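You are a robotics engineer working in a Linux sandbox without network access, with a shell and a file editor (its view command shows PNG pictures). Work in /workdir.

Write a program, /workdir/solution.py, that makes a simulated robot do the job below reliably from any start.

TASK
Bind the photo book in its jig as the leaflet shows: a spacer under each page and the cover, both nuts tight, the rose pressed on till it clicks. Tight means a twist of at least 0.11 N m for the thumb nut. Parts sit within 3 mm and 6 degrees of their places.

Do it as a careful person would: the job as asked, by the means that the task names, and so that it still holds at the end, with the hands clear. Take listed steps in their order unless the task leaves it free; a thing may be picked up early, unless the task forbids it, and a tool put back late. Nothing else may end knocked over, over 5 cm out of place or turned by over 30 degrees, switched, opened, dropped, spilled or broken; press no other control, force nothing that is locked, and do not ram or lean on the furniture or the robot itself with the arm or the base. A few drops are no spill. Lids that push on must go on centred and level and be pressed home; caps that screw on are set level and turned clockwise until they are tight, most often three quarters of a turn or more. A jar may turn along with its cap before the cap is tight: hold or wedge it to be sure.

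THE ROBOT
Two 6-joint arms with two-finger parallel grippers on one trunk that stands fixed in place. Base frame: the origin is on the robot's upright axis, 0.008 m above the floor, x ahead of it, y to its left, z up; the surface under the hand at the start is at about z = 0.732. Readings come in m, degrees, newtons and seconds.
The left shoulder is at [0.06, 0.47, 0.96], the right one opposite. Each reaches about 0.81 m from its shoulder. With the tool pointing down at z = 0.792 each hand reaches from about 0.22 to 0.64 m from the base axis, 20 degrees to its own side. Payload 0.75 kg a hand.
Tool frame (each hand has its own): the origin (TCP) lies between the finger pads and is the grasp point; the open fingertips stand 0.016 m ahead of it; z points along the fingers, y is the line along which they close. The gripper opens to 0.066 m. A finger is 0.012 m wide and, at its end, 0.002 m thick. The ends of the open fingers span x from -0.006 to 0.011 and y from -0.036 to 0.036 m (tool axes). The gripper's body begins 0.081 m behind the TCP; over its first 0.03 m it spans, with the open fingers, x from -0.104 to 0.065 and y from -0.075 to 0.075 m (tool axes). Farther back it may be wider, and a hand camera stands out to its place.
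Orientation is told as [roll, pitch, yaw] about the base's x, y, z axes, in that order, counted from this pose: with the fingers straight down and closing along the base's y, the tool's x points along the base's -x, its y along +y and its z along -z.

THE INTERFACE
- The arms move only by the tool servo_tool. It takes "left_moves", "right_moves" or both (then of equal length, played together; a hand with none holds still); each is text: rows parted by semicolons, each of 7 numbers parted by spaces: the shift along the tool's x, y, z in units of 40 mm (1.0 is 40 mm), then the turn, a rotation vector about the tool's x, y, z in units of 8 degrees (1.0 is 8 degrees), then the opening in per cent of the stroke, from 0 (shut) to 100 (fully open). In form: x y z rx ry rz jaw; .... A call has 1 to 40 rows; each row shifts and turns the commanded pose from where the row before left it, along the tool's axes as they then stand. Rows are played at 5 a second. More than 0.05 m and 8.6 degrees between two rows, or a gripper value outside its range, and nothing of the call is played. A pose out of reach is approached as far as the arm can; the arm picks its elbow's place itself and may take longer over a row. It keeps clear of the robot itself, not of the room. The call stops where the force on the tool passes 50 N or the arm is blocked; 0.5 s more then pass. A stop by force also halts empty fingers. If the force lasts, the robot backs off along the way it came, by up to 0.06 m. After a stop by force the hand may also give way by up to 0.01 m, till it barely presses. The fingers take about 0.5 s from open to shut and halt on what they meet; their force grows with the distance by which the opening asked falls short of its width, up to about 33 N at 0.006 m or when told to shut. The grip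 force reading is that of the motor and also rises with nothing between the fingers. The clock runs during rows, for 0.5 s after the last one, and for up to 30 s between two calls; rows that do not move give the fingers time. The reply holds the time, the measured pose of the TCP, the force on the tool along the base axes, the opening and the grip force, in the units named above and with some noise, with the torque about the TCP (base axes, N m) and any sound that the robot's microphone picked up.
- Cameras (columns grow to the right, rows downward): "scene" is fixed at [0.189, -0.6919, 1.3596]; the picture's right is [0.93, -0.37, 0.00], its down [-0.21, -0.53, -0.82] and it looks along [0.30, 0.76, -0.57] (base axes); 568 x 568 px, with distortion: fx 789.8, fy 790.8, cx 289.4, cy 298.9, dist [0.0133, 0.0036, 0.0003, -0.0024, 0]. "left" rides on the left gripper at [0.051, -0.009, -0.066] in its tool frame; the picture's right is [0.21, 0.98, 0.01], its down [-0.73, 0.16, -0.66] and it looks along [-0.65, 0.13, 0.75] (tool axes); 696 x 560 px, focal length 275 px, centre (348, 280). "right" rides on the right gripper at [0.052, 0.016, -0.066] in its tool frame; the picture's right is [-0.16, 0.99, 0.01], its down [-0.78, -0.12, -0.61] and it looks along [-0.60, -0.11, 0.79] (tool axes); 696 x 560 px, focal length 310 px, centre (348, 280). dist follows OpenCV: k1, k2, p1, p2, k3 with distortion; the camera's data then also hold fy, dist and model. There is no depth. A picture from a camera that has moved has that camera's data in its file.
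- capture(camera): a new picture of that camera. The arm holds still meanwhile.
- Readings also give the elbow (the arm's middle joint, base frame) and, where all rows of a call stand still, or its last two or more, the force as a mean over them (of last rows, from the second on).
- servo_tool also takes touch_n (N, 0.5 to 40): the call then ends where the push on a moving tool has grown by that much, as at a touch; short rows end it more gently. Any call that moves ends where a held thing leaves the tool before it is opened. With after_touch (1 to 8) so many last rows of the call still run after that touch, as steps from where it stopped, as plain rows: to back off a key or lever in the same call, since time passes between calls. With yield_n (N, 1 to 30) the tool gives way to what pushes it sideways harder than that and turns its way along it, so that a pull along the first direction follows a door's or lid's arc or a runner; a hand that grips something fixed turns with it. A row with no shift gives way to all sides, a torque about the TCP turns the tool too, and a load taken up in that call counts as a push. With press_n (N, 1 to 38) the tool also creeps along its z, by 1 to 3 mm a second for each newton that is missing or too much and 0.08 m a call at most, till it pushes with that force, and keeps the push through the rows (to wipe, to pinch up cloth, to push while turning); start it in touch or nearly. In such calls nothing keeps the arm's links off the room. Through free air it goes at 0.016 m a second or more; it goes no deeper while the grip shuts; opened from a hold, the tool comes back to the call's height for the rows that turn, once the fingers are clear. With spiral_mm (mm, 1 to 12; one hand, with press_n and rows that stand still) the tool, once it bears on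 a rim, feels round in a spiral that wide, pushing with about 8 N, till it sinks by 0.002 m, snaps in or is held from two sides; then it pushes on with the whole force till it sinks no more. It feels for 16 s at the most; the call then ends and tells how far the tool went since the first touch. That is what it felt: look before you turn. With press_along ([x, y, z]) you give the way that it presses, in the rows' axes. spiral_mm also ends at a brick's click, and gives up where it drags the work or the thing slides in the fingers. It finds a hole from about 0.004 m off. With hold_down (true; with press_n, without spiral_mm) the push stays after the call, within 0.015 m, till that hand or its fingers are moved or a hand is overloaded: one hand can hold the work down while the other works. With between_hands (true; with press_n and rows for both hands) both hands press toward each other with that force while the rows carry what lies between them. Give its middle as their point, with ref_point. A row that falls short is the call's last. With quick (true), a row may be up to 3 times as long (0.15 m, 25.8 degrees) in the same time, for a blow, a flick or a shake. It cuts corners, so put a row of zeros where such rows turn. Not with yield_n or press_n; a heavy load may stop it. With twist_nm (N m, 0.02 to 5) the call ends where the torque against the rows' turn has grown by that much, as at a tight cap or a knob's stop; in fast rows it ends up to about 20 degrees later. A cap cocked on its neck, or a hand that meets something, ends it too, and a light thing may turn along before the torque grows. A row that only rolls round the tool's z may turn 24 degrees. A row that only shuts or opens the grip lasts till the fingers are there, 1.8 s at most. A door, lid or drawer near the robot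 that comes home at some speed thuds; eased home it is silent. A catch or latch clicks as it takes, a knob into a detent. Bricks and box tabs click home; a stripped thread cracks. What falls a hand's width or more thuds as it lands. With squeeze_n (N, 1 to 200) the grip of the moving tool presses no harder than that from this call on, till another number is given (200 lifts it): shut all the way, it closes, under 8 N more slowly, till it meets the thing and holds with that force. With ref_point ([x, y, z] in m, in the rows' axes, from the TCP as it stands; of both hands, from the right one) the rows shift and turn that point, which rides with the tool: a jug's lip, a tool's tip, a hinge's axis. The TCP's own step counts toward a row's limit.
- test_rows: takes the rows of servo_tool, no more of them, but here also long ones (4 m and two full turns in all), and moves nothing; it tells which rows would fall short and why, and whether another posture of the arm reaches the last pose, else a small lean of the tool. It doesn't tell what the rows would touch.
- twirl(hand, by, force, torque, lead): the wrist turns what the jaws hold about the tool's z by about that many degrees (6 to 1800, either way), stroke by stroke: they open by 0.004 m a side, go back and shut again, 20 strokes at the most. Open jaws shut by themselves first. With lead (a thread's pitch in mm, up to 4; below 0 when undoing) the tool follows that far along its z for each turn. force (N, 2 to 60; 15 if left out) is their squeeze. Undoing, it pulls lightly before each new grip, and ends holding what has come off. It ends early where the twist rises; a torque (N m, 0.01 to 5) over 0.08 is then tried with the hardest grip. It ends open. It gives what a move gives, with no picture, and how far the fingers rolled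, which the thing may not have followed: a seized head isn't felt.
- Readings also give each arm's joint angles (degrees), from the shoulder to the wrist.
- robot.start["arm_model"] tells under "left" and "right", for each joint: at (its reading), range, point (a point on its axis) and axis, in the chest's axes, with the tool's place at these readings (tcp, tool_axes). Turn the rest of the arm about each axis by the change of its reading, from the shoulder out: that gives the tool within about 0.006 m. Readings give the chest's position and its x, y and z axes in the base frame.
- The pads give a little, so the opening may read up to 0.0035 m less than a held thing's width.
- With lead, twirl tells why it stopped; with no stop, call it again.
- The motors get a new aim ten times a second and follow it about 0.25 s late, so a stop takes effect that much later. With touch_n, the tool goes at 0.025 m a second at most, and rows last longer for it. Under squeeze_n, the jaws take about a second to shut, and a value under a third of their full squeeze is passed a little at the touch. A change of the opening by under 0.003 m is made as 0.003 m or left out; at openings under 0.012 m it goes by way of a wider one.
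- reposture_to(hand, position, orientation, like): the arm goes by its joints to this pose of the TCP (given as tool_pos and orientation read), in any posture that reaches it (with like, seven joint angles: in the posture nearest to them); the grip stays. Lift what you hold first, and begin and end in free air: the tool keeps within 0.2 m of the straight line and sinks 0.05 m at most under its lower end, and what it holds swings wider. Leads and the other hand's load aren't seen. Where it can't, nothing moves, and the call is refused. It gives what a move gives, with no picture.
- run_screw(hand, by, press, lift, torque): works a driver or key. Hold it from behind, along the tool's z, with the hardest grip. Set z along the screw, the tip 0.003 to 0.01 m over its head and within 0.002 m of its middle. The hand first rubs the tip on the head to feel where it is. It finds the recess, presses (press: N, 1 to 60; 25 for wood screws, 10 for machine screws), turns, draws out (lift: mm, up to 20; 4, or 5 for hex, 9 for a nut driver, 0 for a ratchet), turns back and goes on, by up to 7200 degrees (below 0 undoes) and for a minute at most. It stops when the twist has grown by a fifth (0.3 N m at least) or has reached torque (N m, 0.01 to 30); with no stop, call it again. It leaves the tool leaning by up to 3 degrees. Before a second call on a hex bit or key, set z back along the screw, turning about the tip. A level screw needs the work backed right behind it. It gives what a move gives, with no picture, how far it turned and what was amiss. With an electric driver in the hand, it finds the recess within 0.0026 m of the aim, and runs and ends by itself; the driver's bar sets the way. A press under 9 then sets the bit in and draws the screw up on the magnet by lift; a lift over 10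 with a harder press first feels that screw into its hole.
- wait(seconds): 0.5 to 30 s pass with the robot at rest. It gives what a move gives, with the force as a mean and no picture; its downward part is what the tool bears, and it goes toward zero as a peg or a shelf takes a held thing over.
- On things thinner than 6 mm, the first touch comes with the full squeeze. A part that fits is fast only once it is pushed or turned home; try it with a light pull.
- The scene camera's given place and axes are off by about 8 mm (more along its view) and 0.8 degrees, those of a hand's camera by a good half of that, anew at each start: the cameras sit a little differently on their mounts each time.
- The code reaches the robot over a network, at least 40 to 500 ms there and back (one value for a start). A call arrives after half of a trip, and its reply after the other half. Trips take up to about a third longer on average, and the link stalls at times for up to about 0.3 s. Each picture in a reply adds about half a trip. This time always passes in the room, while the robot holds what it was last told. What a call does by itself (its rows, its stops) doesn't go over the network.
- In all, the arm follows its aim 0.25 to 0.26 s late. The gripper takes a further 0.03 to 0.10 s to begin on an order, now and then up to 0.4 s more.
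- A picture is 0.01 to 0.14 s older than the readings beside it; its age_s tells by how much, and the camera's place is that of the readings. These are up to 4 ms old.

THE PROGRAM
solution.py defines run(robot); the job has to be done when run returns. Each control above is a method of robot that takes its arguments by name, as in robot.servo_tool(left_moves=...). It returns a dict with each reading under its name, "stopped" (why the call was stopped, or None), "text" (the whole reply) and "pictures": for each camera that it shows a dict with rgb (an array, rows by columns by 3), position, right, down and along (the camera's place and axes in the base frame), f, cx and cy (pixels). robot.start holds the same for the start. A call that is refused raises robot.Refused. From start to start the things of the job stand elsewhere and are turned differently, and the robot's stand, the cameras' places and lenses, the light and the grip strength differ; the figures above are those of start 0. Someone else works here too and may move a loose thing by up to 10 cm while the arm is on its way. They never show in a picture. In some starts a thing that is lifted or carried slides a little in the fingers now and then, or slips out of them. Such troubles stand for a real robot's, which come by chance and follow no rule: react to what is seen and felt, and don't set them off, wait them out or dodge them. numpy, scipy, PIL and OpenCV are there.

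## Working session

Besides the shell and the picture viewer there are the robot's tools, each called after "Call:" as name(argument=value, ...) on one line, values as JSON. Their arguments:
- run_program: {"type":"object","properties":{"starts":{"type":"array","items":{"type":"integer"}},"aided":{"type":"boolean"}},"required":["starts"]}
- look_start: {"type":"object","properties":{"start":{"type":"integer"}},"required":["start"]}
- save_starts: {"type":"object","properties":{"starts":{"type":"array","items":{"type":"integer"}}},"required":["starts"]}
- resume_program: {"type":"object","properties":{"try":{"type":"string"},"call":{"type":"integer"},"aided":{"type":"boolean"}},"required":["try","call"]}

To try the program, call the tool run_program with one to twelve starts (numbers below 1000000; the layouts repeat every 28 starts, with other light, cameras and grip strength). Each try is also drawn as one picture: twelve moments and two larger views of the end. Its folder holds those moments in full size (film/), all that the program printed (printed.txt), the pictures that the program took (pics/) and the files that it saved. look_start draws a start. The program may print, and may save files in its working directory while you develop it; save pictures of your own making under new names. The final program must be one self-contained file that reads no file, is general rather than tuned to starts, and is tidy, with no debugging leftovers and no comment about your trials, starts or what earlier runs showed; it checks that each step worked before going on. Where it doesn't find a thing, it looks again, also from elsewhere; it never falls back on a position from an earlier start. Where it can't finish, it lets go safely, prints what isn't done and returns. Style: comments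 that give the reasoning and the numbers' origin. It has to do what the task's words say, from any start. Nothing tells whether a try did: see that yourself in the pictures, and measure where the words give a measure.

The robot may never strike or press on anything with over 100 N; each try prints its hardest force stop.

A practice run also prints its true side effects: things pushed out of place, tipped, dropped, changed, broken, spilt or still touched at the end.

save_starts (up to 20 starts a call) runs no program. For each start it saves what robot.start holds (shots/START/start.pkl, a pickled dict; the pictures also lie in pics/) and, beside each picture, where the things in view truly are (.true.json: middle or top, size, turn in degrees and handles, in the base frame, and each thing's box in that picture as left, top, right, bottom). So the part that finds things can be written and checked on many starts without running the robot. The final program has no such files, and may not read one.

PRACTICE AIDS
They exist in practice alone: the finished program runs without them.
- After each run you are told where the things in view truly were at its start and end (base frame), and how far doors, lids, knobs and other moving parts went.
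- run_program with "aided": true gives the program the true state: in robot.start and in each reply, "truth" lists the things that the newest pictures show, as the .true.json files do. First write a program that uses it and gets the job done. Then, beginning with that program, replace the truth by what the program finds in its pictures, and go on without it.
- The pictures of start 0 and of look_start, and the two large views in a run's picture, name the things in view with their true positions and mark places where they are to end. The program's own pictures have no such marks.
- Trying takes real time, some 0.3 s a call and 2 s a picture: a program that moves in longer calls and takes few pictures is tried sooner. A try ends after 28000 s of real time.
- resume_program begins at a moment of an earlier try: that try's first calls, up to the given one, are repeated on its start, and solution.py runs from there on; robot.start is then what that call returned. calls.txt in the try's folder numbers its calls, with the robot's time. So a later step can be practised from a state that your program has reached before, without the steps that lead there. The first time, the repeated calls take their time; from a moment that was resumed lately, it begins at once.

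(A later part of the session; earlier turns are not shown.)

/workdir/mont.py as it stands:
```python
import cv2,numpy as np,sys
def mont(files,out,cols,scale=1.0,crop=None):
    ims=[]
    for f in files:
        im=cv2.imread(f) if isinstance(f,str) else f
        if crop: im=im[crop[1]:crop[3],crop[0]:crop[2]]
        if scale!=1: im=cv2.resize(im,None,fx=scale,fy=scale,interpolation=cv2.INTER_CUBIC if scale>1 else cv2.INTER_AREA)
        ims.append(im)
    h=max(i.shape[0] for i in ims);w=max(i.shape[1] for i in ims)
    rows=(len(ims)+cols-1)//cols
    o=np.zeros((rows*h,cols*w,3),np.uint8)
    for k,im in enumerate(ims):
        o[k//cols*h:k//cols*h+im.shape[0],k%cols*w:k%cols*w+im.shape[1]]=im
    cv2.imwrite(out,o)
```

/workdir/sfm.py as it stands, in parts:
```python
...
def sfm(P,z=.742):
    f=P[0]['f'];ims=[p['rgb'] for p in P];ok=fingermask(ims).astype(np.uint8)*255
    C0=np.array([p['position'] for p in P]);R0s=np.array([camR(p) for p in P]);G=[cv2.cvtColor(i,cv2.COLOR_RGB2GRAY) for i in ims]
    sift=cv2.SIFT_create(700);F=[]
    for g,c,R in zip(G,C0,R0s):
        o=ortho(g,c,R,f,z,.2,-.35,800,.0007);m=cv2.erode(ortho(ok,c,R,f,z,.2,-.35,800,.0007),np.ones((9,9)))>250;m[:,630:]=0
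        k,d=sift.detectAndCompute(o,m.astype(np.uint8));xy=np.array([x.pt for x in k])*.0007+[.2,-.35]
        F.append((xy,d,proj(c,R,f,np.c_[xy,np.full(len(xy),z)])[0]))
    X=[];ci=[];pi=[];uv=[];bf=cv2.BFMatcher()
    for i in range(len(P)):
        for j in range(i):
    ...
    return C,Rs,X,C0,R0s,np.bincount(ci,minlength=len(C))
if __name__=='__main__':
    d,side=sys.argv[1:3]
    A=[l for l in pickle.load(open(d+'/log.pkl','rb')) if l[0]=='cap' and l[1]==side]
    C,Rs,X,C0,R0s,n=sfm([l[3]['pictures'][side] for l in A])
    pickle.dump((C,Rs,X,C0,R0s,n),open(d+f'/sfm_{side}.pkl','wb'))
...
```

View /workdir/v/a.png

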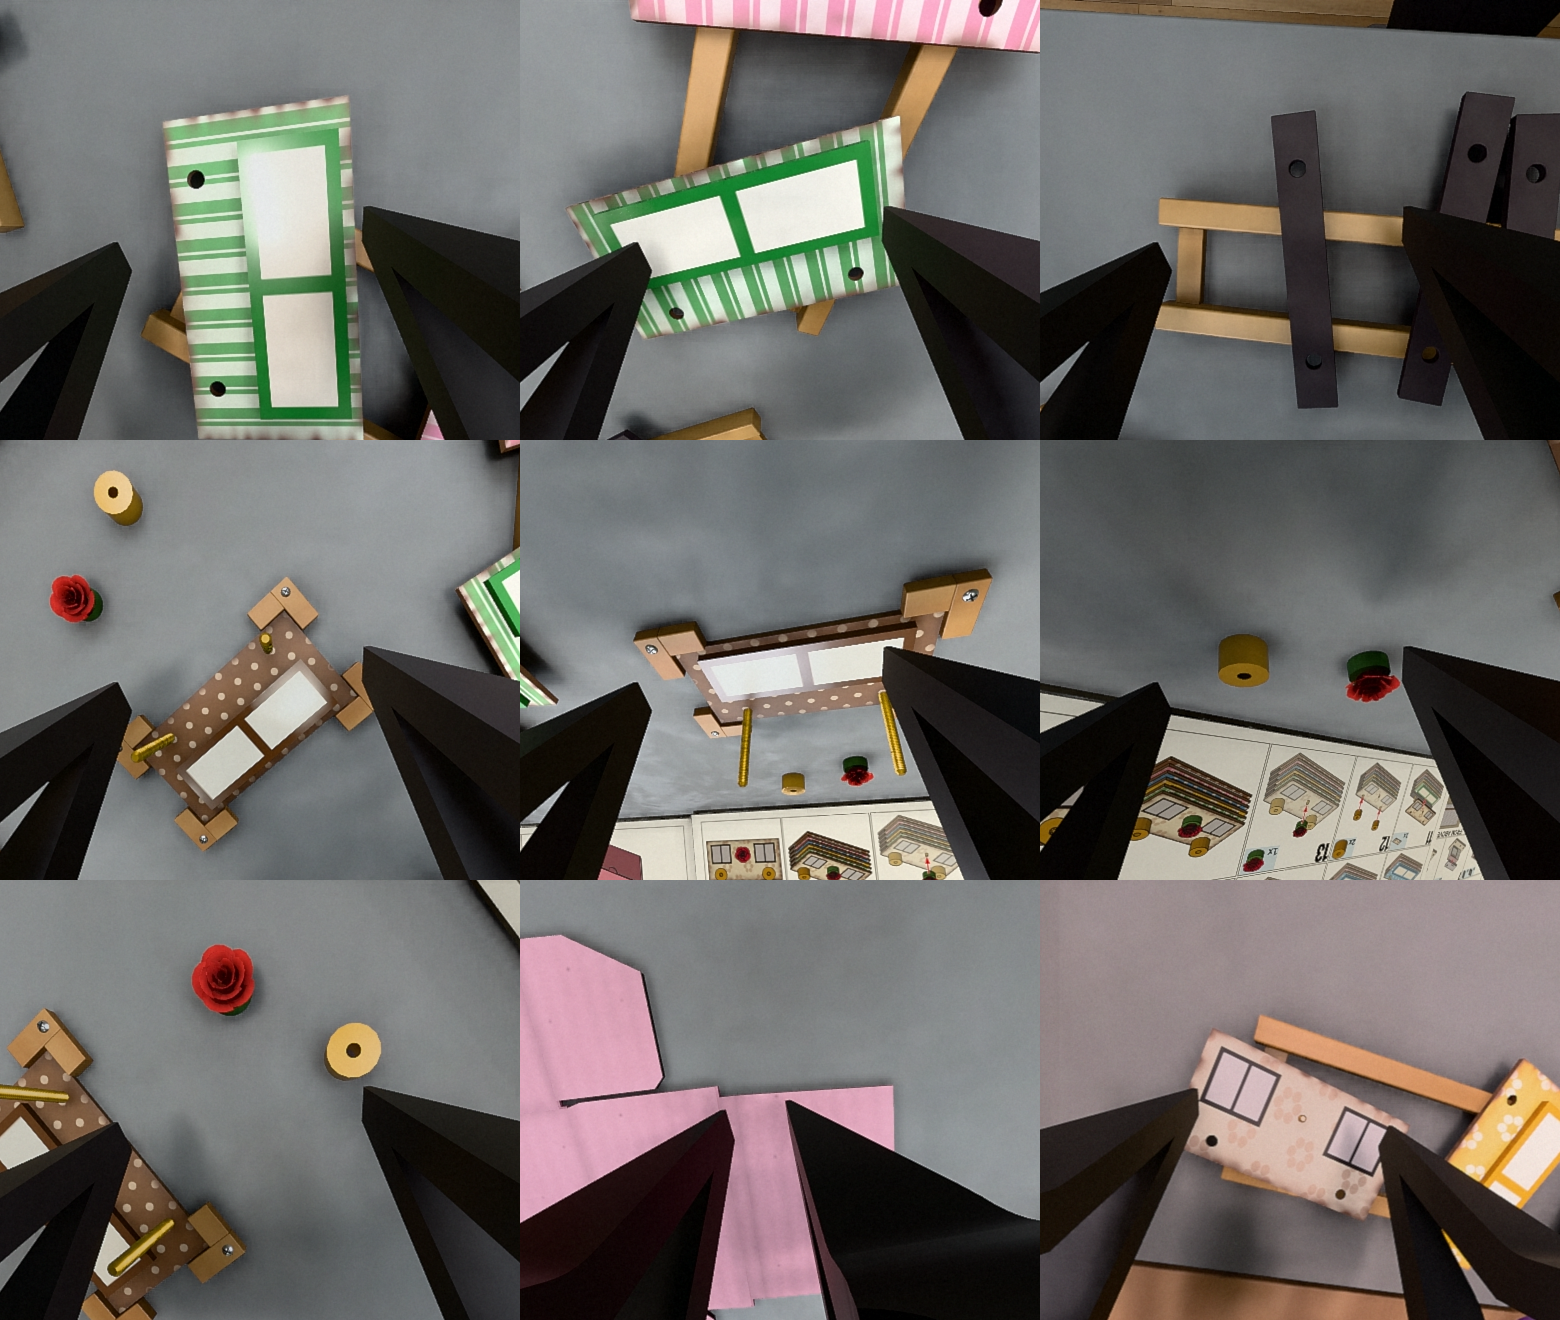

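View /workdir/v/c.png

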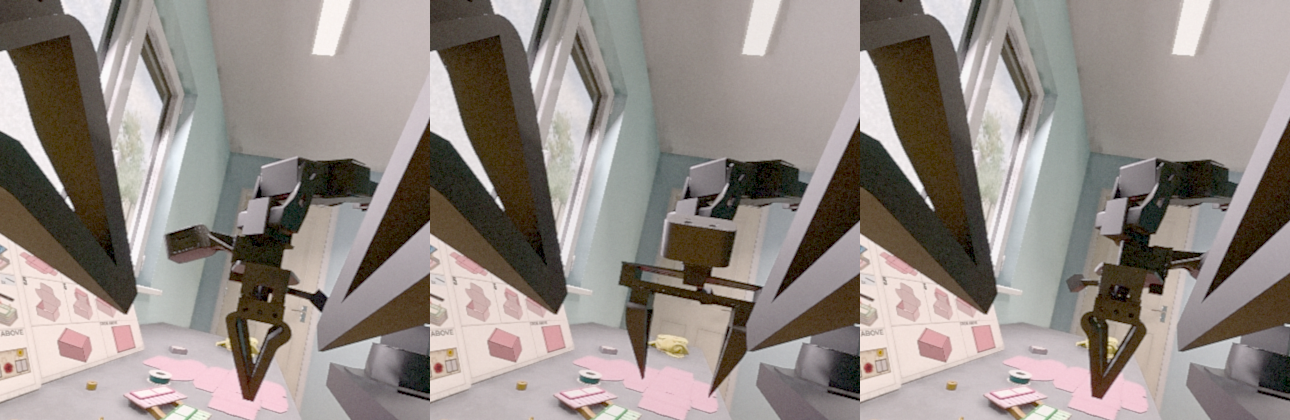

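```bash
mkdir -p /workdir/src; cd /workdir; cat > src/a_kin.py <<'E'
"""Binds the photo book: five spacers, four pages, the cover, two nuts and the rose.

The holes are only about a millimetre wider than the posts, while the arms' readings are
off by millimetres and degrees. So the program first looks round with both hand cameras and
works out, from the pictures alone, the joints' zero errors and the cameras' true mounts.
From then on every part is measured by fitting its edges to close pictures: on its rest, in
the fingers, and again on the book.

Lengths are in metres and angles in radians unless a name or a comment says otherwise.
A pose is a 4 x 4 matrix.
"""
import cv2
import numpy as np
from scipy import ndimage, sparse
from scipy.spatial.transform import Rotation

MM = 0.001
DEG = np.pi / 180
UP = np.array([0.0, 0.0, 1.0])


class Trouble(Exception):
    """A step did not work; the caller looks again and tries anew."""


# ------------------------------------------------------------------------------- poses

def rot(vector):
    return cv2.Rodrigues(np.asarray(vector, float))[0]


def rx(a):
    return rot([a, 0, 0])


def ry(a):
    return rot([0, a, 0])


def rz(a):
    return rot([0, 0, a])


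def turn_of(R):
    return Rotation.from_matrix(R).as_rotvec()


def pose(p=(0, 0, 0), R=np.eye(3)):
    T = np.eye(4)
    T[:3, :3], T[:3, 3] = R, p
    return T


def inv(T):
    return pose(-T[:3, 3] @ T[:3, :3], T[:3, :3].T)


def put(T, points):
    """Points of T's own frame, told in the frame that T is told in."""
    return np.asarray(points) @ T[:3, :3].T + T[:3, 3]


def nudged(T, step):
    """T shifted by step[:3] and turned about its own origin by step[3:6]."""
    return pose(T[:3, 3] + step[:3], rot(step[3:6]) @ T[:3, :3])


def gap(A, B):
    """The step that takes pose A to pose B."""
    return np.r_[B[:3, 3] - A[:3, 3], turn_of(B[:3, :3] @ A[:3, :3].T)]


def raised(T, height):
    return pose(T[:3, 3] + UP * height, T[:3, :3])


def heading(T):
    return np.arctan2(T[1, 0], T[0, 0])


def lean(T):
    return np.arccos(np.clip(T[2, 2], -1, 1))


def levelled(T):
    return pose(T[:3, 3], rz(heading(T)))


def wrap(angle):
    return (angle + np.pi) % (2 * np.pi) - np.pi


def norm(v):
    return np.linalg.norm(v, axis=-1)


# -------------------------------------------------------------------------- kinematics

class Chain:
    """One arm: waist, shoulder, elbow and a wrist whose three axes meet in a point."""

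    KINK = np.arctan2(0.06, 0.30)       # the upper arm's bend, as arm_model's points show it
    FLANGE = ry(90 * DEG)

    def __init__(self, start, side):
        model = start["arm_model"][side]
        chest = pose(start["chest position"], np.array(start["chest axes"]).T)
        points = put(chest, model["point"])
        self.first = chest @ pose(model["tcp"], rot(turn_of(np.array(model["tool_axes"]).T)))
        self.shoulder = points[1]
        self.upper = norm(points[3] - points[1])
        self.fore = norm(points[5] - points[3])
        self.hand = norm(self.first[:3, 3] - points[5])
        self.given_mount = inv(self.first) @ given_pose(start["pictures"][side])
        # Six joint zero errors, the camera mount's error, and the sag of shoulder,
        # elbow and wrist under the arm's own weight.
        self.errors = np.zeros(15)

    def links(self, q):
        """A point on each joint's axis, the axes, and the tool's pose."""
        waist = rz(q[0])
        elbow = self.shoulder + (waist @ ry(q[1] + self.KINK))[:, 2] * self.upper
        fore = waist @ ry(q[1] + q[2] - 90 * DEG) @ rx(q[3])
        wrist = elbow + fore[:, 0] * self.fore
        R = fore @ ry(q[4]) @ rx(q[5]) @ self.FLANGE
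        points = np.array([self.shoulder, self.shoulder, elbow, wrist, wrist, wrist])
        axes = np.array([UP, waist[:, 1], waist[:, 1], fore[:, 0], fore[:, 1], R[:, 2]])
        return points, axes, pose(wrist + R[:, 2] * self.hand, R)

    def forward(self, q):
        return self.links(q)[2]

    def jacobian(self, q):
        points, axes, T = self.links(q)
        return np.c_[np.cross(axes, T[:3, 3] - points), axes].T

    def backward(self, T):
        """Joint angles for a tool pose (elbow up, wrist bent down), or None."""
        w = T[:3, 3] - T[:3, 2] * self.hand - self.shoulder
        c = (w @ w - self.upper ** 2 - self.fore ** 2) / (2 * self.upper * self.fore)
        if abs(c) > 1:
            return None
        bend = np.arccos(c)
        q0 = np.arctan2(w[1], w[0])
        q1 = (np.arctan2(np.hypot(w[0], w[1]), w[2]) - self.KINK
              - np.arctan2(self.fore * np.sin(bend), self.upper + self.fore * c))
        q2 = bend + self.KINK
        M = (rz(q0) @ ry(q1 + q2 - 90 * DEG)).T @ T[:3, :3] @ self.FLANGE.T
        return np.array([q0, q1, q2, np.arctan2(M[1, 0], -M[2, 0]),
                         np.arccos(np.clip(M[0, 0], -1, 1)), np.arctan2(M[0, 1], M[0, 2])])

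    def misreading(self, q, errors):
        """True joint angles less those read: zero errors, and sag by the hand's lever."""
        points, axes, T = self.links(q)
        arm = T[:3, 3] - T[:3, 2] * self.hand / 2 - points
        lever = arm[:, 0] * axes[:, 1] - arm[:, 1] * axes[:, 0]
        return errors[:6] + lever * errors[[12, 12, 13, 14, 14, 14]]

    def tool(self, q, errors=None):
        """Where the tool truly is when the joints read q."""
        return self.forward(q + self.misreading(q, self.errors if errors is None else errors))

    def mount(self, errors=None):
        return nudged(self.given_mount, (self.errors if errors is None else errors)[6:12])

    def camera(self, q, errors=None):
        return self.tool(q, errors) @ self.mount(errors)

    def reading(self, T):
        """What the joints read when the tool truly is at T, or None."""
        q = self.backward(T)
        return None if q is None else q - self.misreading(q - self.errors[:6], self.errors)


E
cat > src/b_view.py <<'E'
# ---------------------------------------------------------------------------- pictures

def given_pose(picture):
    axes = np.c_[picture["right"], picture["down"], picture["along"]]
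    return pose(picture["position"], rot(turn_of(axes)))


# One finger in the tool's frame, its pad at y = 0 (mm, traced from pictures of the hand).
FINGER = np.array([[-6.5, 0, 16], [6.5, 0, 16], [-6.5, 2.5, 16], [6.5, 2.5, 16],
                   [-27, 0, -45], [27, 0, -45], [-27, 18, -45], [27, 18, -45]]) * MM


class View:
    """A hand camera's picture, with the joint angles that it was taken at."""

    def __init__(self, chain, picture, opening):
        self.chain, self.opening = chain, opening
        self.f = picture["f"]
        self.centre = np.array([picture["cx"], picture["cy"]]) - 0.5
        self.rgb = np.ascontiguousarray(picture["rgb"], np.uint8)
        if "dist" in picture:
            K = np.array([[self.f, 0, self.centre[0]], [0, self.f, self.centre[1]], [0, 0, 1]])
            lens = K.copy()
            lens[1, 1] = picture["fy"]
            self.rgb = cv2.undistort(self.rgb, lens, np.array(picture["dist"], float), None, K)
        self.q = chain.backward(given_pose(picture) @ inv(chain.given_mount))
        self.place()

    def place(self, slip=np.zeros(6)):
        """Works out the camera's pose, and the pixels that the fingers leave free."""
        mount = self.chain.mount()
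        self.T = nudged(self.chain.camera(self.q), slip)
        self.tool = self.T @ inv(mount)
        hidden = np.zeros(self.rgb.shape[:2], np.uint8)
        for side in (1, -1):
            points = put(inv(mount), (FINGER + [0, self.opening / 2, 0]) * [1, side, 1])
            pixels = points[:, :2] / np.maximum(points[:, 2:], 2 * MM) * self.f + self.centre
            cv2.fillConvexPoly(hidden, cv2.convexHull(pixels.round().astype(np.int32)), 1)
        self.free = (cv2.dilate(hidden, np.ones((7, 7))) == 0).astype(np.uint8)

    def pixels(self, points):
        p = put(inv(self.T), points)
        depth = p[..., 2:]
        return np.where(depth > 5 * MM, p[..., :2] / np.maximum(depth, MM) * self.f + self.centre, -99)

    def sees(self, pixels):
        return sample(self.free, pixels, cv2.INTER_NEAREST) > 0


def sample(image, pixels, how=cv2.INTER_LINEAR):
    grid = pixels if pixels.ndim == 3 else pixels[None]
    values = cv2.remap(image, grid.astype(np.float32), None, how)
    return values if pixels.ndim == 3 else values[0]


def level_grid(low, high, step, z):
    """Points of a level plane; the first index runs along x, the second along y."""
    x, y = np.meshgrid(np.arange(low[0], high[0], step), np.arange(low[1], high[1], step), indexing="ij")
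    return np.stack([x, y, np.full_like(x, z)], -1)


# ------------------------------------------------------------------------- calibration

TABLE_GUESS = 0.732                     # the task's figure; good to a centimetre or two
BENCH = np.array([0.12, -0.48]), np.array([0.74, 0.44])     # what lies between the arms


def shared_points(views):
    """Marks on the table that two pictures share: (picture, pixel) twice, and a rough place.

    The pictures are first laid flat on the table by the readings, so that a mark looks the
    same from every side and lies within a few centimetres of its partner.
    """
    step = 0.7 * MM
    grid = level_grid(*BENCH, step, TABLE_GUESS + 0.015)
    sift, found = cv2.SIFT_create(900, contrastThreshold=0.02), []
    for view in views:
        pixels = view.pixels(grid)
        sight = view.T[:3, 3] - grid
        usable = view.sees(pixels) & (sight[..., 2] > 0.5 * norm(sight))
        flat = sample(cv2.cvtColor(view.rgb, cv2.COLOR_RGB2GRAY), pixels)
        marks = sift.detect(flat, cv2.erode(usable.astype(np.uint8), np.ones((11, 11))))
        marks = list({m.pt: m for m in marks if m.size < 16}.values())
        for mark in marks:
            mark.angle = 0
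        marks, looks = sift.compute(flat, marks)
        found.append((grid[0, 0] + step * np.reshape([(m.pt[1], m.pt[0], 0) for m in marks], (-1, 3)), looks))
    which, pixels, places = [], [], []
    for i, (here, looks) in enumerate(found):
        for j, (there, others) in enumerate(found[:i]):
            if min(len(here), len(there)) < 10:
                continue
            near = (norm(here[:, None] - there) < 0.07).astype(np.uint8)
            pairs = np.reshape([(m[0].queryIdx, m[0].trainIdx)
                                for m in cv2.BFMatcher().knnMatch(looks, others, 2, near)
                                if len(m) == 2 and m[0].distance < 0.7 * m[1].distance], (-1, 2))
            if len(pairs) < 10:
                continue
            agree = cv2.findHomography(here[pairs[:, 0], :2] / MM, there[pairs[:, 1], :2] / MM, cv2.RANSAC, 5)[1]
            if agree.sum() < 10:
                continue
            for a, b in pairs[agree.ravel() > 0]:
                which.append((i, j))
                pixels.append((views[i].pixels(here[a]), views[j].pixels(there[b])))
                places.append((here[a] + there[b]) / 2)
    return np.array(which), np.array(pixels), np.array(places)


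def calibrate(chains, views):
    """Bundle adjustment over both arms' errors. Returns the marks' places."""
    which, pixels, X = shared_points(views)
    if len(X) < 200:
        raise Trouble("the pictures share too few marks to calibrate the arms")
    n, size = len(views), len(chains[0].errors)
    shared = size * len(chains)
    # Spreads: the task's figures for joints and mounts. Each picture may besides be a
    # little off by itself, being up to 0.14 s older than its readings.
    arm_spread = [1 * DEG] + [3 * DEG] * 5 + [8 * MM] * 3 + [0.4 * DEG] * 3 + [1 * DEG, 2 * DEG, 5 * DEG]
    stiff = 1 / np.array(arm_spread * len(chains) + ([0.15 * MM] * 3 + [0.04 * DEG] * 3) * n) ** 2
    x = np.r_[np.concatenate([c.errors for c in chains]), np.zeros(6 * n)]
    focal = np.array([v.f for v in views])[which][..., None]
    rays = (pixels - np.array([v.centre for v in views])[which]) / focal
    for blur in (30, 20, 10, 6, 4, 2, 2, 1, 1, 0.5, 0.5, 0.3, 0.3, 0.3, 0.3, 0.3):
        cameras, D = [], np.c_[np.zeros((6 * n, shared)), np.eye(6 * n)]
        for i, view in enumerate(views):
            at = size * chains.index(view.chain)
            errors = x[at:at + size]
            T = view.chain.camera(view.q, errors)
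            for k, e in enumerate(np.eye(size) * 1e-5):
                D[6 * i:6 * i + 6, at + k] = gap(T, view.chain.camera(view.q, errors + e)) / 1e-5
            cameras.append(nudged(T, x[shared + 6 * i:]))
        C = np.array(cameras)[which]
        d = X[:, None] - C[..., :3, 3]
        Y = np.einsum("nki,nkij->nkj", d, C[..., :3, :3])
        depth = np.maximum(Y[..., 2:], 0.02)
        miss = (Y[..., :2] / depth - rays) * focal
        P = np.concatenate([np.broadcast_to(np.eye(2), (len(X), 2, 2, 2)), -(Y[..., :2] / depth)[..., None]], -1)
        error = norm(miss.reshape(-1, 4))
        weight = (1 / np.hypot(1, error / blur) / 0.3)[:, None, None]       # marks are good to 0.3 px
        JX = (P * (focal / depth * weight)[..., None]) @ C[..., :3, :3].swapaxes(-1, -2)
        JC = np.zeros((len(X), 4, 12))
        for k in (0, 1):
            JC[:, 2 * k:2 * k + 2, 6 * k:6 * k + 6] = np.concatenate([-JX[:, k], np.cross(JX[:, k], d[:, k, None])], -1)
        JX, r = JX.reshape(-1, 4, 3), (miss * weight).reshape(-1, 4, 1)
        # Each mark's place is eliminated on its own, which leaves a small dense system.
        solve_x = np.linalg.inv(JX.swapaxes(1, 2) @ JX + np.eye(3)) @ JX.swapaxes(1, 2)
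        rest = np.eye(4) - JX @ solve_x
        columns = np.repeat((6 * which[..., None] + np.arange(6)).reshape(-1, 1, 12), 4, 1)
        A = sparse.csr_matrix(((rest @ JC).ravel(), columns.ravel(), np.arange(4 * len(X) + 1) * 12),
                              shape=(4 * len(X), 6 * n))
        step = -np.linalg.solve(D.T @ (A.T @ A).toarray() @ D + np.diag(stiff),
                                D.T @ (A.T @ (rest @ r).ravel()) + stiff * x)
        X = X - (solve_x @ (r + JC @ (D @ step)[columns[:, 0], None]))[..., 0]
        x = x + step
    for k, chain in enumerate(chains):
        chain.errors = x[size * k:size * (k + 1)]
    for i, view in enumerate(views):
        view.place(x[shared + 6 * i:])
    if np.median(error) > 0.6:
        raise Trouble("the pictures do not agree with any calibration of the arms")
    return X[error < 0.5]


E
cat > dev.py <<'E'
import glob,pickle,time,sys,os,json
for _f in sorted(glob.glob('/workdir/src/*.py')): exec(compile(open(_f).read(),_f,'exec'))
from mont import mont
np.set_printoptions(suppress=True,linewidth=200,precision=2)
def show(e): return f'dq {e[:6]/DEG} m {e[6:9]/MM} {e[9:12]/DEG} sag {e[12:]/DEG}'
def load5():
    st=pickle.load(open('shots/0/start.pkl','rb'));ch={s:Chain(st,s) for s in('right','left')}
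    A=pickle.load(open('runs/005_start0/log.pkl','rb'))
    return ch,[View(ch[l[1]],l[3]['pictures'][l[1]],l[2][l[1]+'_opening']) for l in A if l[0]=='cap'],[l[1] for l in A if l[0]=='other']
E
python3 -c "
from dev import *
ch,V,O=load5()
for vs in (V[:10]+V[36:46],V[:31]+V[36:52]):
    for c in ch.values(): c.errors=c.errors*0
    for v in V: v.place()
    t=time.time();X=calibrate(list(ch.values()),vs);print(len(X),time.time()-t)
    for c in ch.values(): print(show(c.errors))
    S=np.array([gap(v.chain.camera(v.q),v.T) for v in vs]);print(S[:,:3].std(0)/MM,S[:,3:].std(0)/DEG,np.abs(S[:,:3]).max()/MM)
    if len(vs)==20: P=[(v.chain.tool(v.q),v.chain.camera(v.q)) for v in V]
for v in V[31:36]+V[52:]: v.place()
print(np.array([gap(p[1],v.T)[:3]/MM for p,v in zip(P,V)])[list(range(10,31))+list(range(46,52))].T)
pickle.dump((ch,V,O),open('cal5.pkl','wb'))
"
```

```text
4290 8.354265928268433
dq [-0.67  0.06 -0.61 -0.33  2.06 -1.65] m [-7.45 -3.07 10.46] [ 0.31 -0.08 -0.03] sag [-0.29  1.1   0.62]
dq [ 0.44 -0.68  0.55 -2.84 -1.6  -2.62] m [ 5.84 -2.04  0.45] [-0.17 -0.25 -0.04] sag [ 0.25 -1.09  0.48]
[0.1  0.06 0.09] [0.02 0.02 0.02] 0.24876215461755447
8024 18.149794578552246
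dq [-0.63 -0.09 -0.28 -0.34  2.03 -1.56] m [-7.47 -3.13  9.74] [ 0.28 -0.05 -0.03] sag [-0.08  0.37  0.66]
dq [ 0.42 -0.82  0.41 -2.88 -1.62 -2.59] m [ 5.82 -2.04  0.41] [-0.17 -0.25 -0.04] sag [ 0.4  -0.33  0.38]
[0.1  0.09 0.12] [0.02 0.02 0.02] 0.2767041782696378
[[-0.46 -1.01 -0.64 -0.79 -0.81 -0.24 -0.71 -0.59 -0.6  -0.86 -0.69 -0.82 -0.86 -0.78 -0.76 -0.79 -0.66 -0.72 -0.66 -0.55 -0.82 -0.12 -0.25 -0.32 -0.1  -0.05  0.27]
 [ 0.44 -0.55 -0.08 -0.12 -0.42 -0.13 -0.55 -0.42 -0.49  0.32 -0.01 -0.16 -0.1  -0.   -0.16 -0.01 -0.03 -0.14 -0.16  0.02 -0.26 -0.11  0.09 -0.1  -0.22 -0.05  0.02]
 [ 0.48  0.11  0.69  0.4   0.53  0.38  0.55  0.49  0.34  0.12  0.58  0.37  0.45  0.41  0.35  0.41  0.42  0.22  0.1   0.46  0.56  0.05  0.34  0.47  0.24  0.52  0.81]]
```

```bash
cd /workdir; cat >> dev.py <<'E'
def flat(v,T,lo,hi,res=.125*MM,z=0,grid=10,gamma=1):
    g=level_grid(np.array(lo)*MM,np.array(hi)*MM,res,z*MM).transpose(1,0,2)
    o=np.ascontiguousarray((255*(sample(v.rgb,v.pixels(put(T,g)),cv2.INTER_CUBIC)[...,::-1]/255)**gamma).astype(np.uint8))
    if grid:
        for x in range(-200,200,grid):
            for y in range(-200,200,grid):
                p=(int(round((x-lo[0])*MM/res)),int(round((y-lo[1])*MM/res)));cv2.drawMarker(o,p,(255,0,0) if x*y else (0,0,255),0,7)
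    return o
E
python3 -c "
from dev import *
ch,V,O=pickle.load(open('cal5.pkl','rb'))
P=pose([.4388,-.198,.7465],rz(85.4*DEG));J=pose([.4792,-.0365,.736],rz(-86.5*DEG));C=pose([.5095,.167,.7432],rz(-8*DEG)@rx(6*DEG));S=pose([.3152,-.112,.747],rz(15.6*DEG))
a=dict(lo=(-68,-42),hi=(68,42),res=.2*MM)
mont([flat(V[11],P,**a),flat(V[18],J,**a),flat(V[48],C,**a),flat(V[15],S,**a)],'v/a.png',2)
out=[]
for i,ax in((0,[0,2,1]),(5,[0,2,1]),(3,[1,2,0])):
    o=O[i];c=ch['right'];T=c.tool(c.backward(pose(o['right_tool_pos'],Rotation.from_euler('xyz',o['right_orientation'],degrees=True).as_matrix()@np.diag([-1,1,-1]))))
    out.append(flat(V[54+i],T@pose(R=np.eye(3)[:,ax]),(-130,-190),(90,30),.4*MM,grid=20,gamma=.5))
mont(out,'v/b.png',3)
"
```

```text
(no output)
```

View /workdir/v/a.png

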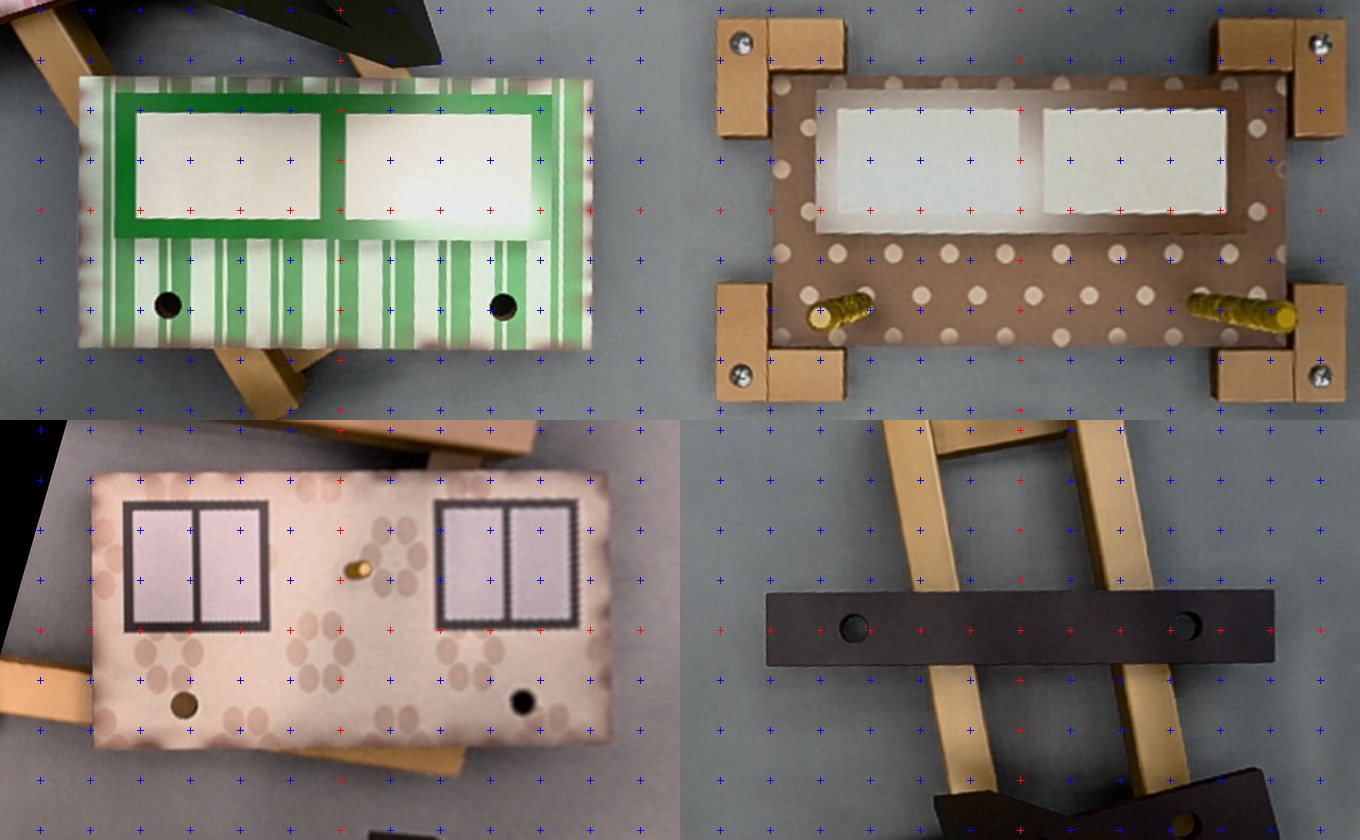

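View /workdir/v/b.png

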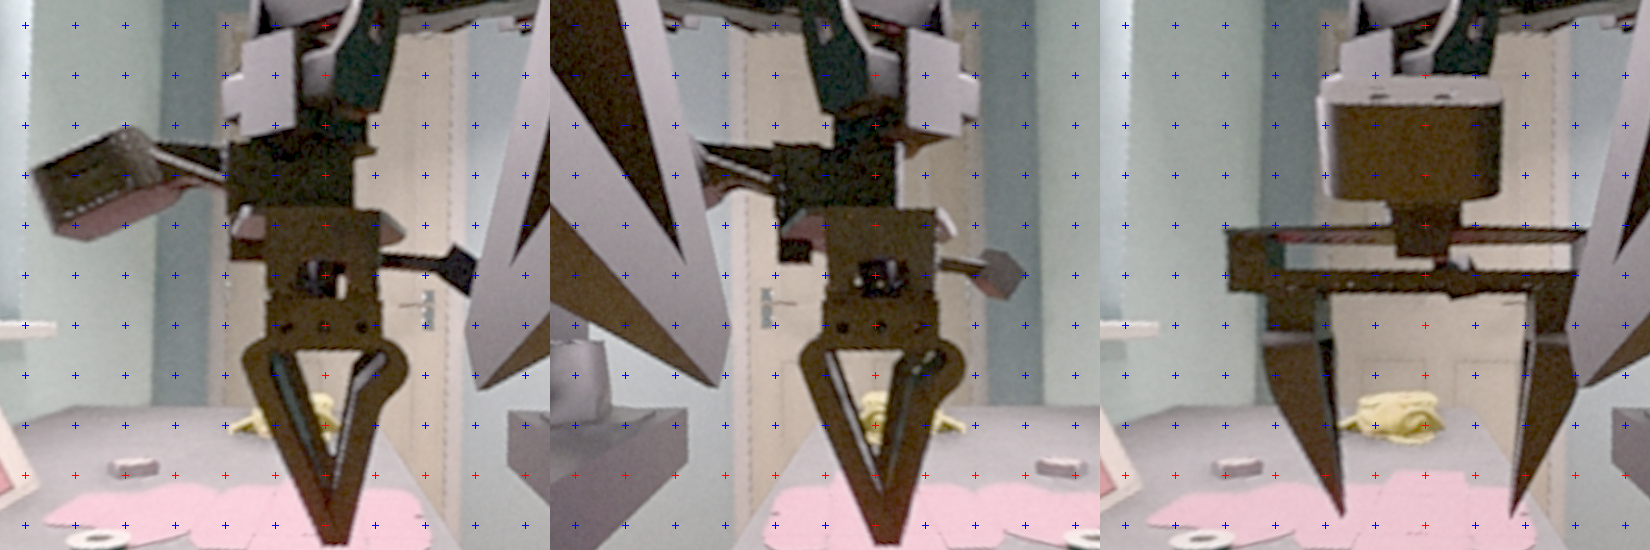

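```bash
cd /workdir; cat > src/c_fit.py <<'E'
# ------------------------------------------------------------- shapes and edge fitting

class Shape:
    """The edges of a part: upright boxes and cylinders, given in mm.

    A box is (x, y, half length, half width, bottom, top, shade), a cylinder is
    (x, y, radius, bottom, top, shade). Where bottom equals top it is only an outline.
    Shade is 1 for what is lighter than its surroundings, -1 for darker, 0 for either.
    """

    def __init__(self, boxes=(), cylinders=()):
        self.boxes, self.cylinders = list(boxes), list(cylinders)
        rows = []                       # point, tangent, outward, shade, is it a bottom edge
        for x, y, a, b, bottom, top, shade in boxes:
            for out, reach, half in (((1, 0), a, b), ((-1, 0), a, b), ((0, 1), b, a), ((0, -1), b, a)):
                for t in np.linspace(1 - half, half - 1, int(4 + half / 2.5)):
                    for z in {bottom, top}:
                        rows.append([x + out[0] * reach - out[1] * t, y + out[1] * reach + out[0] * t, z,
                                     -out[1], out[0], 0, *out, 0, shade, z < top])
        for x, y, r, bottom, top, shade in cylinders:
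            for a in np.linspace(0, 2 * np.pi, int(12 + 2.5 * r), endpoint=False):
                c, s = np.cos(a), np.sin(a)
                for z in {bottom, top}:
                    rows.append([x + r * c, y + r * s, z, -s, c, 0, c, s, 0, shade, z < top])
        self.rows = np.array(rows, float)

    def edges(self, eye):
        """The rows that can be seen from eye (mm, in the part's frame)."""
        facing = np.sum((eye - self.rows[:, :3]) * self.rows[:, 6:9], 1) > 0
        rows = [self.rows[facing | (self.rows[:, 10] == 0)]]
        for x, y, r, bottom, top, shade in self.cylinders:
            away = np.hypot(eye[0] - x, eye[1] - y)
            if top > bottom and away > 1.5 * r:
                for a in np.arctan2(eye[1] - y, eye[0] - x) + np.array([1, -1]) * np.arccos(r / away):
                    c, s = np.cos(a), np.sin(a)
                    rows.append([[x + r * c, y + r * s, z, 0, 0, 1, c, s, 0, shade, 0]
                                 for z in np.arange(bottom + 0.5, top, 2)])
        return np.vstack(rows)


def find_edges(view, shape, T, scale, reach):
    """Seeks the picture's edge across each edge point of the shape, up to reach (m) away.

    Gives the points, their normals in the picture, where along these the edges lie (px),
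    how far that is from the shape (px), and how clear each edge is (0 to 1).
    """
    rows = shape.edges(put(inv(T), view.T[:3, 3]) / (MM * scale))
    at, ahead, out = (view.pixels(put(T, (rows[:, :3] + d) * MM * scale))
                      for d in (0, rows[:, 3:6] / 10, rows[:, 6:9] / 10))
    seen = view.sees(at)
    rows, at, tangent, out = rows[seen], at[seen], (ahead - at)[seen], (out - at)[seen]
    if len(rows) == 0:
        return None
    tangent /= norm(tangent)[:, None] + 1e-9
    normal = tangent[:, ::-1] * [1, -1]
    normal *= np.where(np.sum(normal * out, 1) < 0, -1, 1)[:, None]
    span = max(1.5, reach * view.f / norm(view.T[:3, 3] - T[:3, 3]))
    steps = np.arange(-int(2 * span) - 3, int(2 * span) + 4) / 2
    line = at[:, None] + steps[:, None] * normal[:, None]
    profile = sum(sample(view.rgb, line + k * tangent[:, None]).astype(float) for k in (-1.5, -0.5, 0.5, 1.5)) / 4
    slope = profile[:, 2:] - profile[:, :-2]
    steep = norm(slope) / np.sqrt(3)
    # An edge between two dark things counts for more than the same step between light ones.
    strength = steep / np.sqrt((profile[:, 1:-1].mean(-1) + 15) / 128)
    peak = ((steep[:, 1:-1] >= steep[:, 2:]) & (steep[:, 1:-1] > steep[:, :-2])
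            & (slope[:, 1:-1].sum(-1) * rows[:, 9:10] <= 0) & view.sees(line)[:, 2:-2])
    merit = peak * np.minimum(strength[:, 1:-1], 25) * np.exp(-(steps[2:-2] / span) ** 2)
    i, k = np.arange(len(rows)), merit.argmax(1) + 1
    a, b, c = steep[i, k - 1], steep[i, k], steep[i, k + 1]
    off = steps[k + 1] + np.clip((a - c) / np.minimum(a - 2 * b + c, -1e-6) / 4, -0.25, 0.25)
    clear = np.clip((strength[i, k] - 2) / 5, 0, 1) * peak[i, k - 1]        # the grain is 1 to 2 levels
    return rows[:, :3] * MM, normal, np.sum(normal * at, 1) + off, off, clear


class Fit:
    """A shape's pose, refined until its edges lie on those of the pictures.

    spread tells how far the pose may be from its first guess, along and about the part's own
    axes, and in scale. quality is the share of the edge points in view that found an edge.
    """

    def __init__(self, views, shape, T, scale, spread, reaches=(4, 2.5, 1.5, 1, 0.7)):
        guess, first_scale = T, scale
        axes = np.eye(7)
        axes[:3, :3] = axes[3:6, 3:6] = T[:3, :3]
        prior = axes @ np.diag(1 / np.square(spread)) @ axes.T
        for reach in reaches:
            found = [(v, find_edges(v, shape, T, scale, reach * MM)) for v in views]
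            for soften in (1, 0.5, 0.25):
                H, g = prior.copy(), prior @ np.r_[gap(guess, T), scale - first_scale]
                for view, edges in found:
                    if edges is None:
                        continue
                    points, normal, target, _, clear = edges
                    arm = points @ T[:3, :3].T
                    p = put(inv(view.T), arm * scale + T[:3, 3])
                    flat = np.sum(normal * p[:, :2], 1) / p[:, 2]
                    miss = flat * view.f + normal @ view.centre - target
                    J = (np.c_[normal, -flat] * view.f / p[:, 2:]) @ view.T[:3, :3].T
                    J = np.c_[J, np.cross(arm * scale, J), np.sum(J * arm, 1)]
                    blur = np.maximum(0.5, soften * reach * MM * view.f / p[:, 2])
                    weight = clear / (1 + (miss / blur) ** 2) ** 2
                    H += (J.T * weight) @ J
                    g += (J.T * weight) @ miss
                step = -np.linalg.solve(H, g)
                T, scale = nudged(T, step), scale + step[6]
        self.T, self.scale = T, scale
        found = [find_edges(v, shape, T, scale, 0) for v in views]
        hits = np.concatenate([[0]] + [e[4] * np.exp(-(e[3] / 1.2) ** 4) for e in found if e is not None])
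        self.seen = len(hits) / len(shape.rows)
        self.quality = hits.mean() * min(1, self.seen / 0.3)


E
cat > meas.py <<'E'
from dev import *
from scipy.optimize import least_squares
ch,V,O=pickle.load(open('cal5.pkl','rb'));V=V[:31]+V[36:52]
def near(T,d=.19): return [v for v in V if norm(v.T[:3,3]-T[:3,3])<d and v.sees(v.pixels(T[None,:3,3]))[0]]
def prim(T,p,name,d=.19,top=True):
    p=np.array(p,float);box=len(p)==7
    for reach in (2,1.5,1,.7,.5,.5):
        sh=Shape([p]) if box else Shape([],[p]);F=[(v,find_edges(v,sh,T,1,reach*MM)) for v in near(T,d)];F=[f for f in F if f[1] is not None]
        def res(x):
            o=[]
            for v,(P,n,t,_,c) in F:
                Q=P/MM;Q[:,:2]=(Q[:,:2]-p[:2])*(1+(x[2:4]/p[2:4] if box else x[2]/p[2]))+p[:2]+x[:2];Q[:,2]+=np.where(abs(Q[:,2]-p[-2])<1e-6,x[4],x[5])
                o.append((np.sum(v.pixels(put(T,Q*MM))*n,1)-t)*c)
            return np.r_[np.concatenate(o),x*.1]
        s=least_squares(res,np.zeros(6),loss='cauchy',f_scale=.4);x=s.x;flatp=p[-2]==p[-3]
        p[:3]+=x[:3];p[-2]+=x[4];p[-3]+=x[4] if flatp else x[5]
        if box:p[3]+=x[3]
    print(name,p[:-1]/SC,len(F),np.median(abs(s.fun)).round(2))
SC=.965;sp=[.01]*3+[.1]*3+[.03]
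def fit(sh,T,name):
    f=Fit(near(T),sh,T,SC,sp);print(name,f.T[:3,3]/MM,turn_of(levelled(f.T)[:3,:3].T@f.T[:3,:3])/DEG,round(f.scale,4),round(f.quality,2));return f.T
holes=[(x,19.5,2.9,0,0,0) for x in(-34.7,34.7)]
if __name__=='__main__':
  for nm,T in (('green',pose([.4392,-.1988,.7465],rz(85.4*DEG))),('yellow',pose([.403,.158,.745],rz(-105*DEG))),('blue',pose([.311,.157,.745],rz(93*DEG))),('jig',pose([.4792,-.038,.736],rz(-86.5*DEG)))):
    T=fit(Shape([(0,0,53,28,0,0,0)],holes if nm!='jig' else []),T,nm)
    prim(T,(0,0,51.2,27.1,-3,0,0),' board');prim(T,(0,-9,42,14,3.6,3.6,0),' frame')
    for s in(-1,1): prim(T,(s*20.2,-9,17.8,10.1,3.6,3.6,1),' window')
    if nm!='jig':
        for s in(-1,1): prim(T,(s*33.5,18.8,2.8,0,0,0),' hole')
  for s in(-1,1): prim(T,(s*33.5,18.8,2.2,1,38,0),' post',.17);prim(T,(s*33.5,18.8,1.2,40,40,0),' tip',.17)
  for s in(-1,1):
    for u in (-1,1): prim(T,(s*57,u*26,4.9,11.5,2.5,2.5,0),' brk');prim(T,(s*57,u*32.5,2.2,3,3,0),' screw')
  J=T;vs=sorted(near(T),key=lambda v:v.T[2,3])[:2];ims=[flat(v,T@pose([s*.0335,.0188,0])@pose(R=rz(np.arctan2(*put(inv(T@pose([s*.0335,.0188,0])),v.T[:3,3])[[1,0]])+np.pi/2)@rx(-np.pi/2)),(-10,-46),(10,4),.1*MM,grid=5) for v in vs for s in (1,-1)]
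  T=fit(Shape([(0,0,53,28,0,0,0)],holes),pose([.511,.163,.7432],rz(-8.3*DEG)@rx(6*DEG)),'cover');prim(T,(0,0,51.2,27.1,-3,0,0),' board')
  for s in(-1,1): prim(T,(s*30.8,-9,14.3,12.8,0,0,-1),' frame');prim(T,(s*24.2,-9,5.9,11,0,0,1),' pane');prim(T,(s*37.4,-9,5.9,11,0,0,1),' pane');prim(T,(s*33.5,18.8,2.8,0,0,0),' hole')
  prim(T,(0,-7.7,1.7,0,4,0),' peg')
  ims+=[flat(v,T,(-10,-32),(10,18),.1*MM,grid=5) for v in (V[47],V[49])]
  T=fit(Shape([(0,0,53,7.65,-4,0,-1)],[(x,0,2.9,0,0,0) for x in(-34.7,34.7)]),pose([.3152,-.1125,.747],rz(15.4*DEG)),'spacer');prim(T,(0,0,51.2,7.4,-4,0,-1),' strip')
  for s in(-1,1): prim(T,(s*33.5,0,2.8,0,0,0),' hole')
  T=fit(Shape([],[(0,0,9.2,-11.5,0,0),(0,0,2.4,0,0,-1)]),pose([.5955,-.057,.744]),'nut');prim(T,(0,0,8.9,-11,0,0),' nut');prim(T,(0,0,2.3,0,0,-1),' hole')
  T=pose([.5735,-.012,.7327]);prim(T,(0,0,8,0,7,0),' rose base',.13)
  v=V[24];ims.append(flat(v,T@pose(R=rz(np.arctan2(*put(inv(T),v.T[:3,3])[[1,0]])+np.pi/2)@rx(-np.pi/2)),(-15,-35),(15,15),.1*MM,grid=5,gamma=.6))
  cv2.imwrite('v/a.png',np.hstack([i[:500] for i in ims]))
E
python3 meas.py
```

```text
green [ 438.23 -198.93  746.54] [-0.17 -0.16 -0.  ] 0.9677 0.9
 board [-0.05  0.05 53.18 28.13 -0.17 -0.08] 4 0.15
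 frame [ 0.06 -9.67 43.5  14.54  3.76  3.76] 4 0.14
 window [-20.78  -9.68  18.31  10.53   3.91   3.91] 4 0.09
 window [21.03 -9.66 18.43 10.52  3.82  3.82] 4 0.05
 hole [-34.62  19.35   2.76   0.09   0.09] 4 0.08
 hole [34.87 19.37  2.78  0.02  0.02] 4 0.09
yellow [403.43 155.98 744.61] [ 2.11 -1.44  0.03] 0.9778 0.6
 board [-0.14  0.12 53.76 28.33 -2.66  0.13] 4 0.24
 frame [ 0.06 -9.02 43.64 14.77  5.47  5.47] 4 0.32
 window [-20.28  -8.67  18.43  10.67   6.03   6.03] 4 0.15
 window [21.51 -9.07 18.3  10.64  5.23  5.23] 4 0.23
 hole [-34.52  20.44   2.72  -0.2   -0.2 ] 3 0.05
 hole [35.57 19.56  2.61  0.14  0.14] 4 0.1
blue [312.1  154.78 745.54] [-0.45  0.13  0.  ] 0.9642 0.87
 board [-0.   -0.01 52.89 27.99 -2.83  0.1 ] 2 0.18
 frame [-0.25 -9.81 43.35 14.51  4.11  4.11] 2 0.1
 window [-21.13  -9.8   18.36  10.57   4.15   4.15] 2 0.07
 window [20.52 -9.79 18.45 10.58  4.25  4.25] 2 0.04
 hole [-34.9   19.23   2.64   0.25   0.25] 2 0.08
 hole [34.48 19.26  2.66  0.35  0.35] 2 0.07
jig [479.48 -38.18 736.37] [ 0.18  0.24 -0.  ] 0.967 0.9
 board [ 0.01 -0.01 53.14 28.04 -2.79 -0.  ] 7 0.16
 frame [ 0.05 -9.71 43.42 14.51  3.83  3.83] 7 0.11
 window [-20.9   -9.71  18.38  10.55   3.89   3.89] 7 0.1
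 window [20.93 -9.72 18.44 10.52  3.96  3.96] 7 0.09
 post [-34.63  19.17   2.41   0.6   41.  ] 5 0.15
 tip [-34.63  19.18   1.43  42.45  42.45] 4 0.11
 post [34.59 19.2   2.36  0.68 40.56] 5 0.23
 tip [34.58 19.13  1.42 42.65 42.65] 5 0.15
 brk [-58.76 -26.99   5.12  11.89   2.55   2.55] 7 0.17
 screw [-58.89 -33.92   2.26   2.65   2.65] 6 0.26
 brk [-58.63  26.96   5.11  11.9    2.68   2.68] 6 0.18
 screw [-58.63  33.73   2.05   3.6    3.6 ] 5 0.27
 brk [ 58.87 -26.93   5.04  11.88   2.73   2.73] 6 0.14
 screw [ 58.78 -33.93   2.22   2.99   2.99] 5 0.22
 brk [58.91 27.02  5.09 11.9   2.75  2.75] 7 0.14
 screw [58.81 33.49  2.21  2.92  2.92] 7 0.21
cover [510.48 162.47 744.54] [ 6.1   0.75 -0.04] 0.967 0.83
 board [-0.01  0.03 53.08 28.06 -2.82  0.03] 4 0.16
 frame [-31.92  -8.99  14.86  13.33  -0.11  -0.11] 4 0.11
 pane [-25.03  -9.08   6.13  11.39  -0.1   -0.1 ] 4 0.07
 pane [-38.75  -9.07   6.12  11.39  -0.07  -0.07] 4 0.1
 hole [-34.62  19.27   2.7    0.01   0.01] 4 0.13
 frame [31.9  -8.97 14.85 13.34 -0.08 -0.08] 4 0.07
 pane [25.04 -9.08  6.15 11.38 -0.06 -0.06] 4 0.04
 pane [38.77 -9.06  6.16 11.38 -0.03 -0.03] 4 0.04
 hole [34.89 19.29  2.56  0.03  0.03] 4 0.1
 peg [ 0.06 -7.81  1.82  0.26  3.65] 4 0.16Traceback (most recent call last):
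  File "/workdir/meas.py", line 37, in <module>
    ims+=[flat(v,T,(-10,-32),(10,18),.1*MM,grid=5) for v in (V[47],V[49])]
                                                             ~^^^^
IndexError: list index out of range
```

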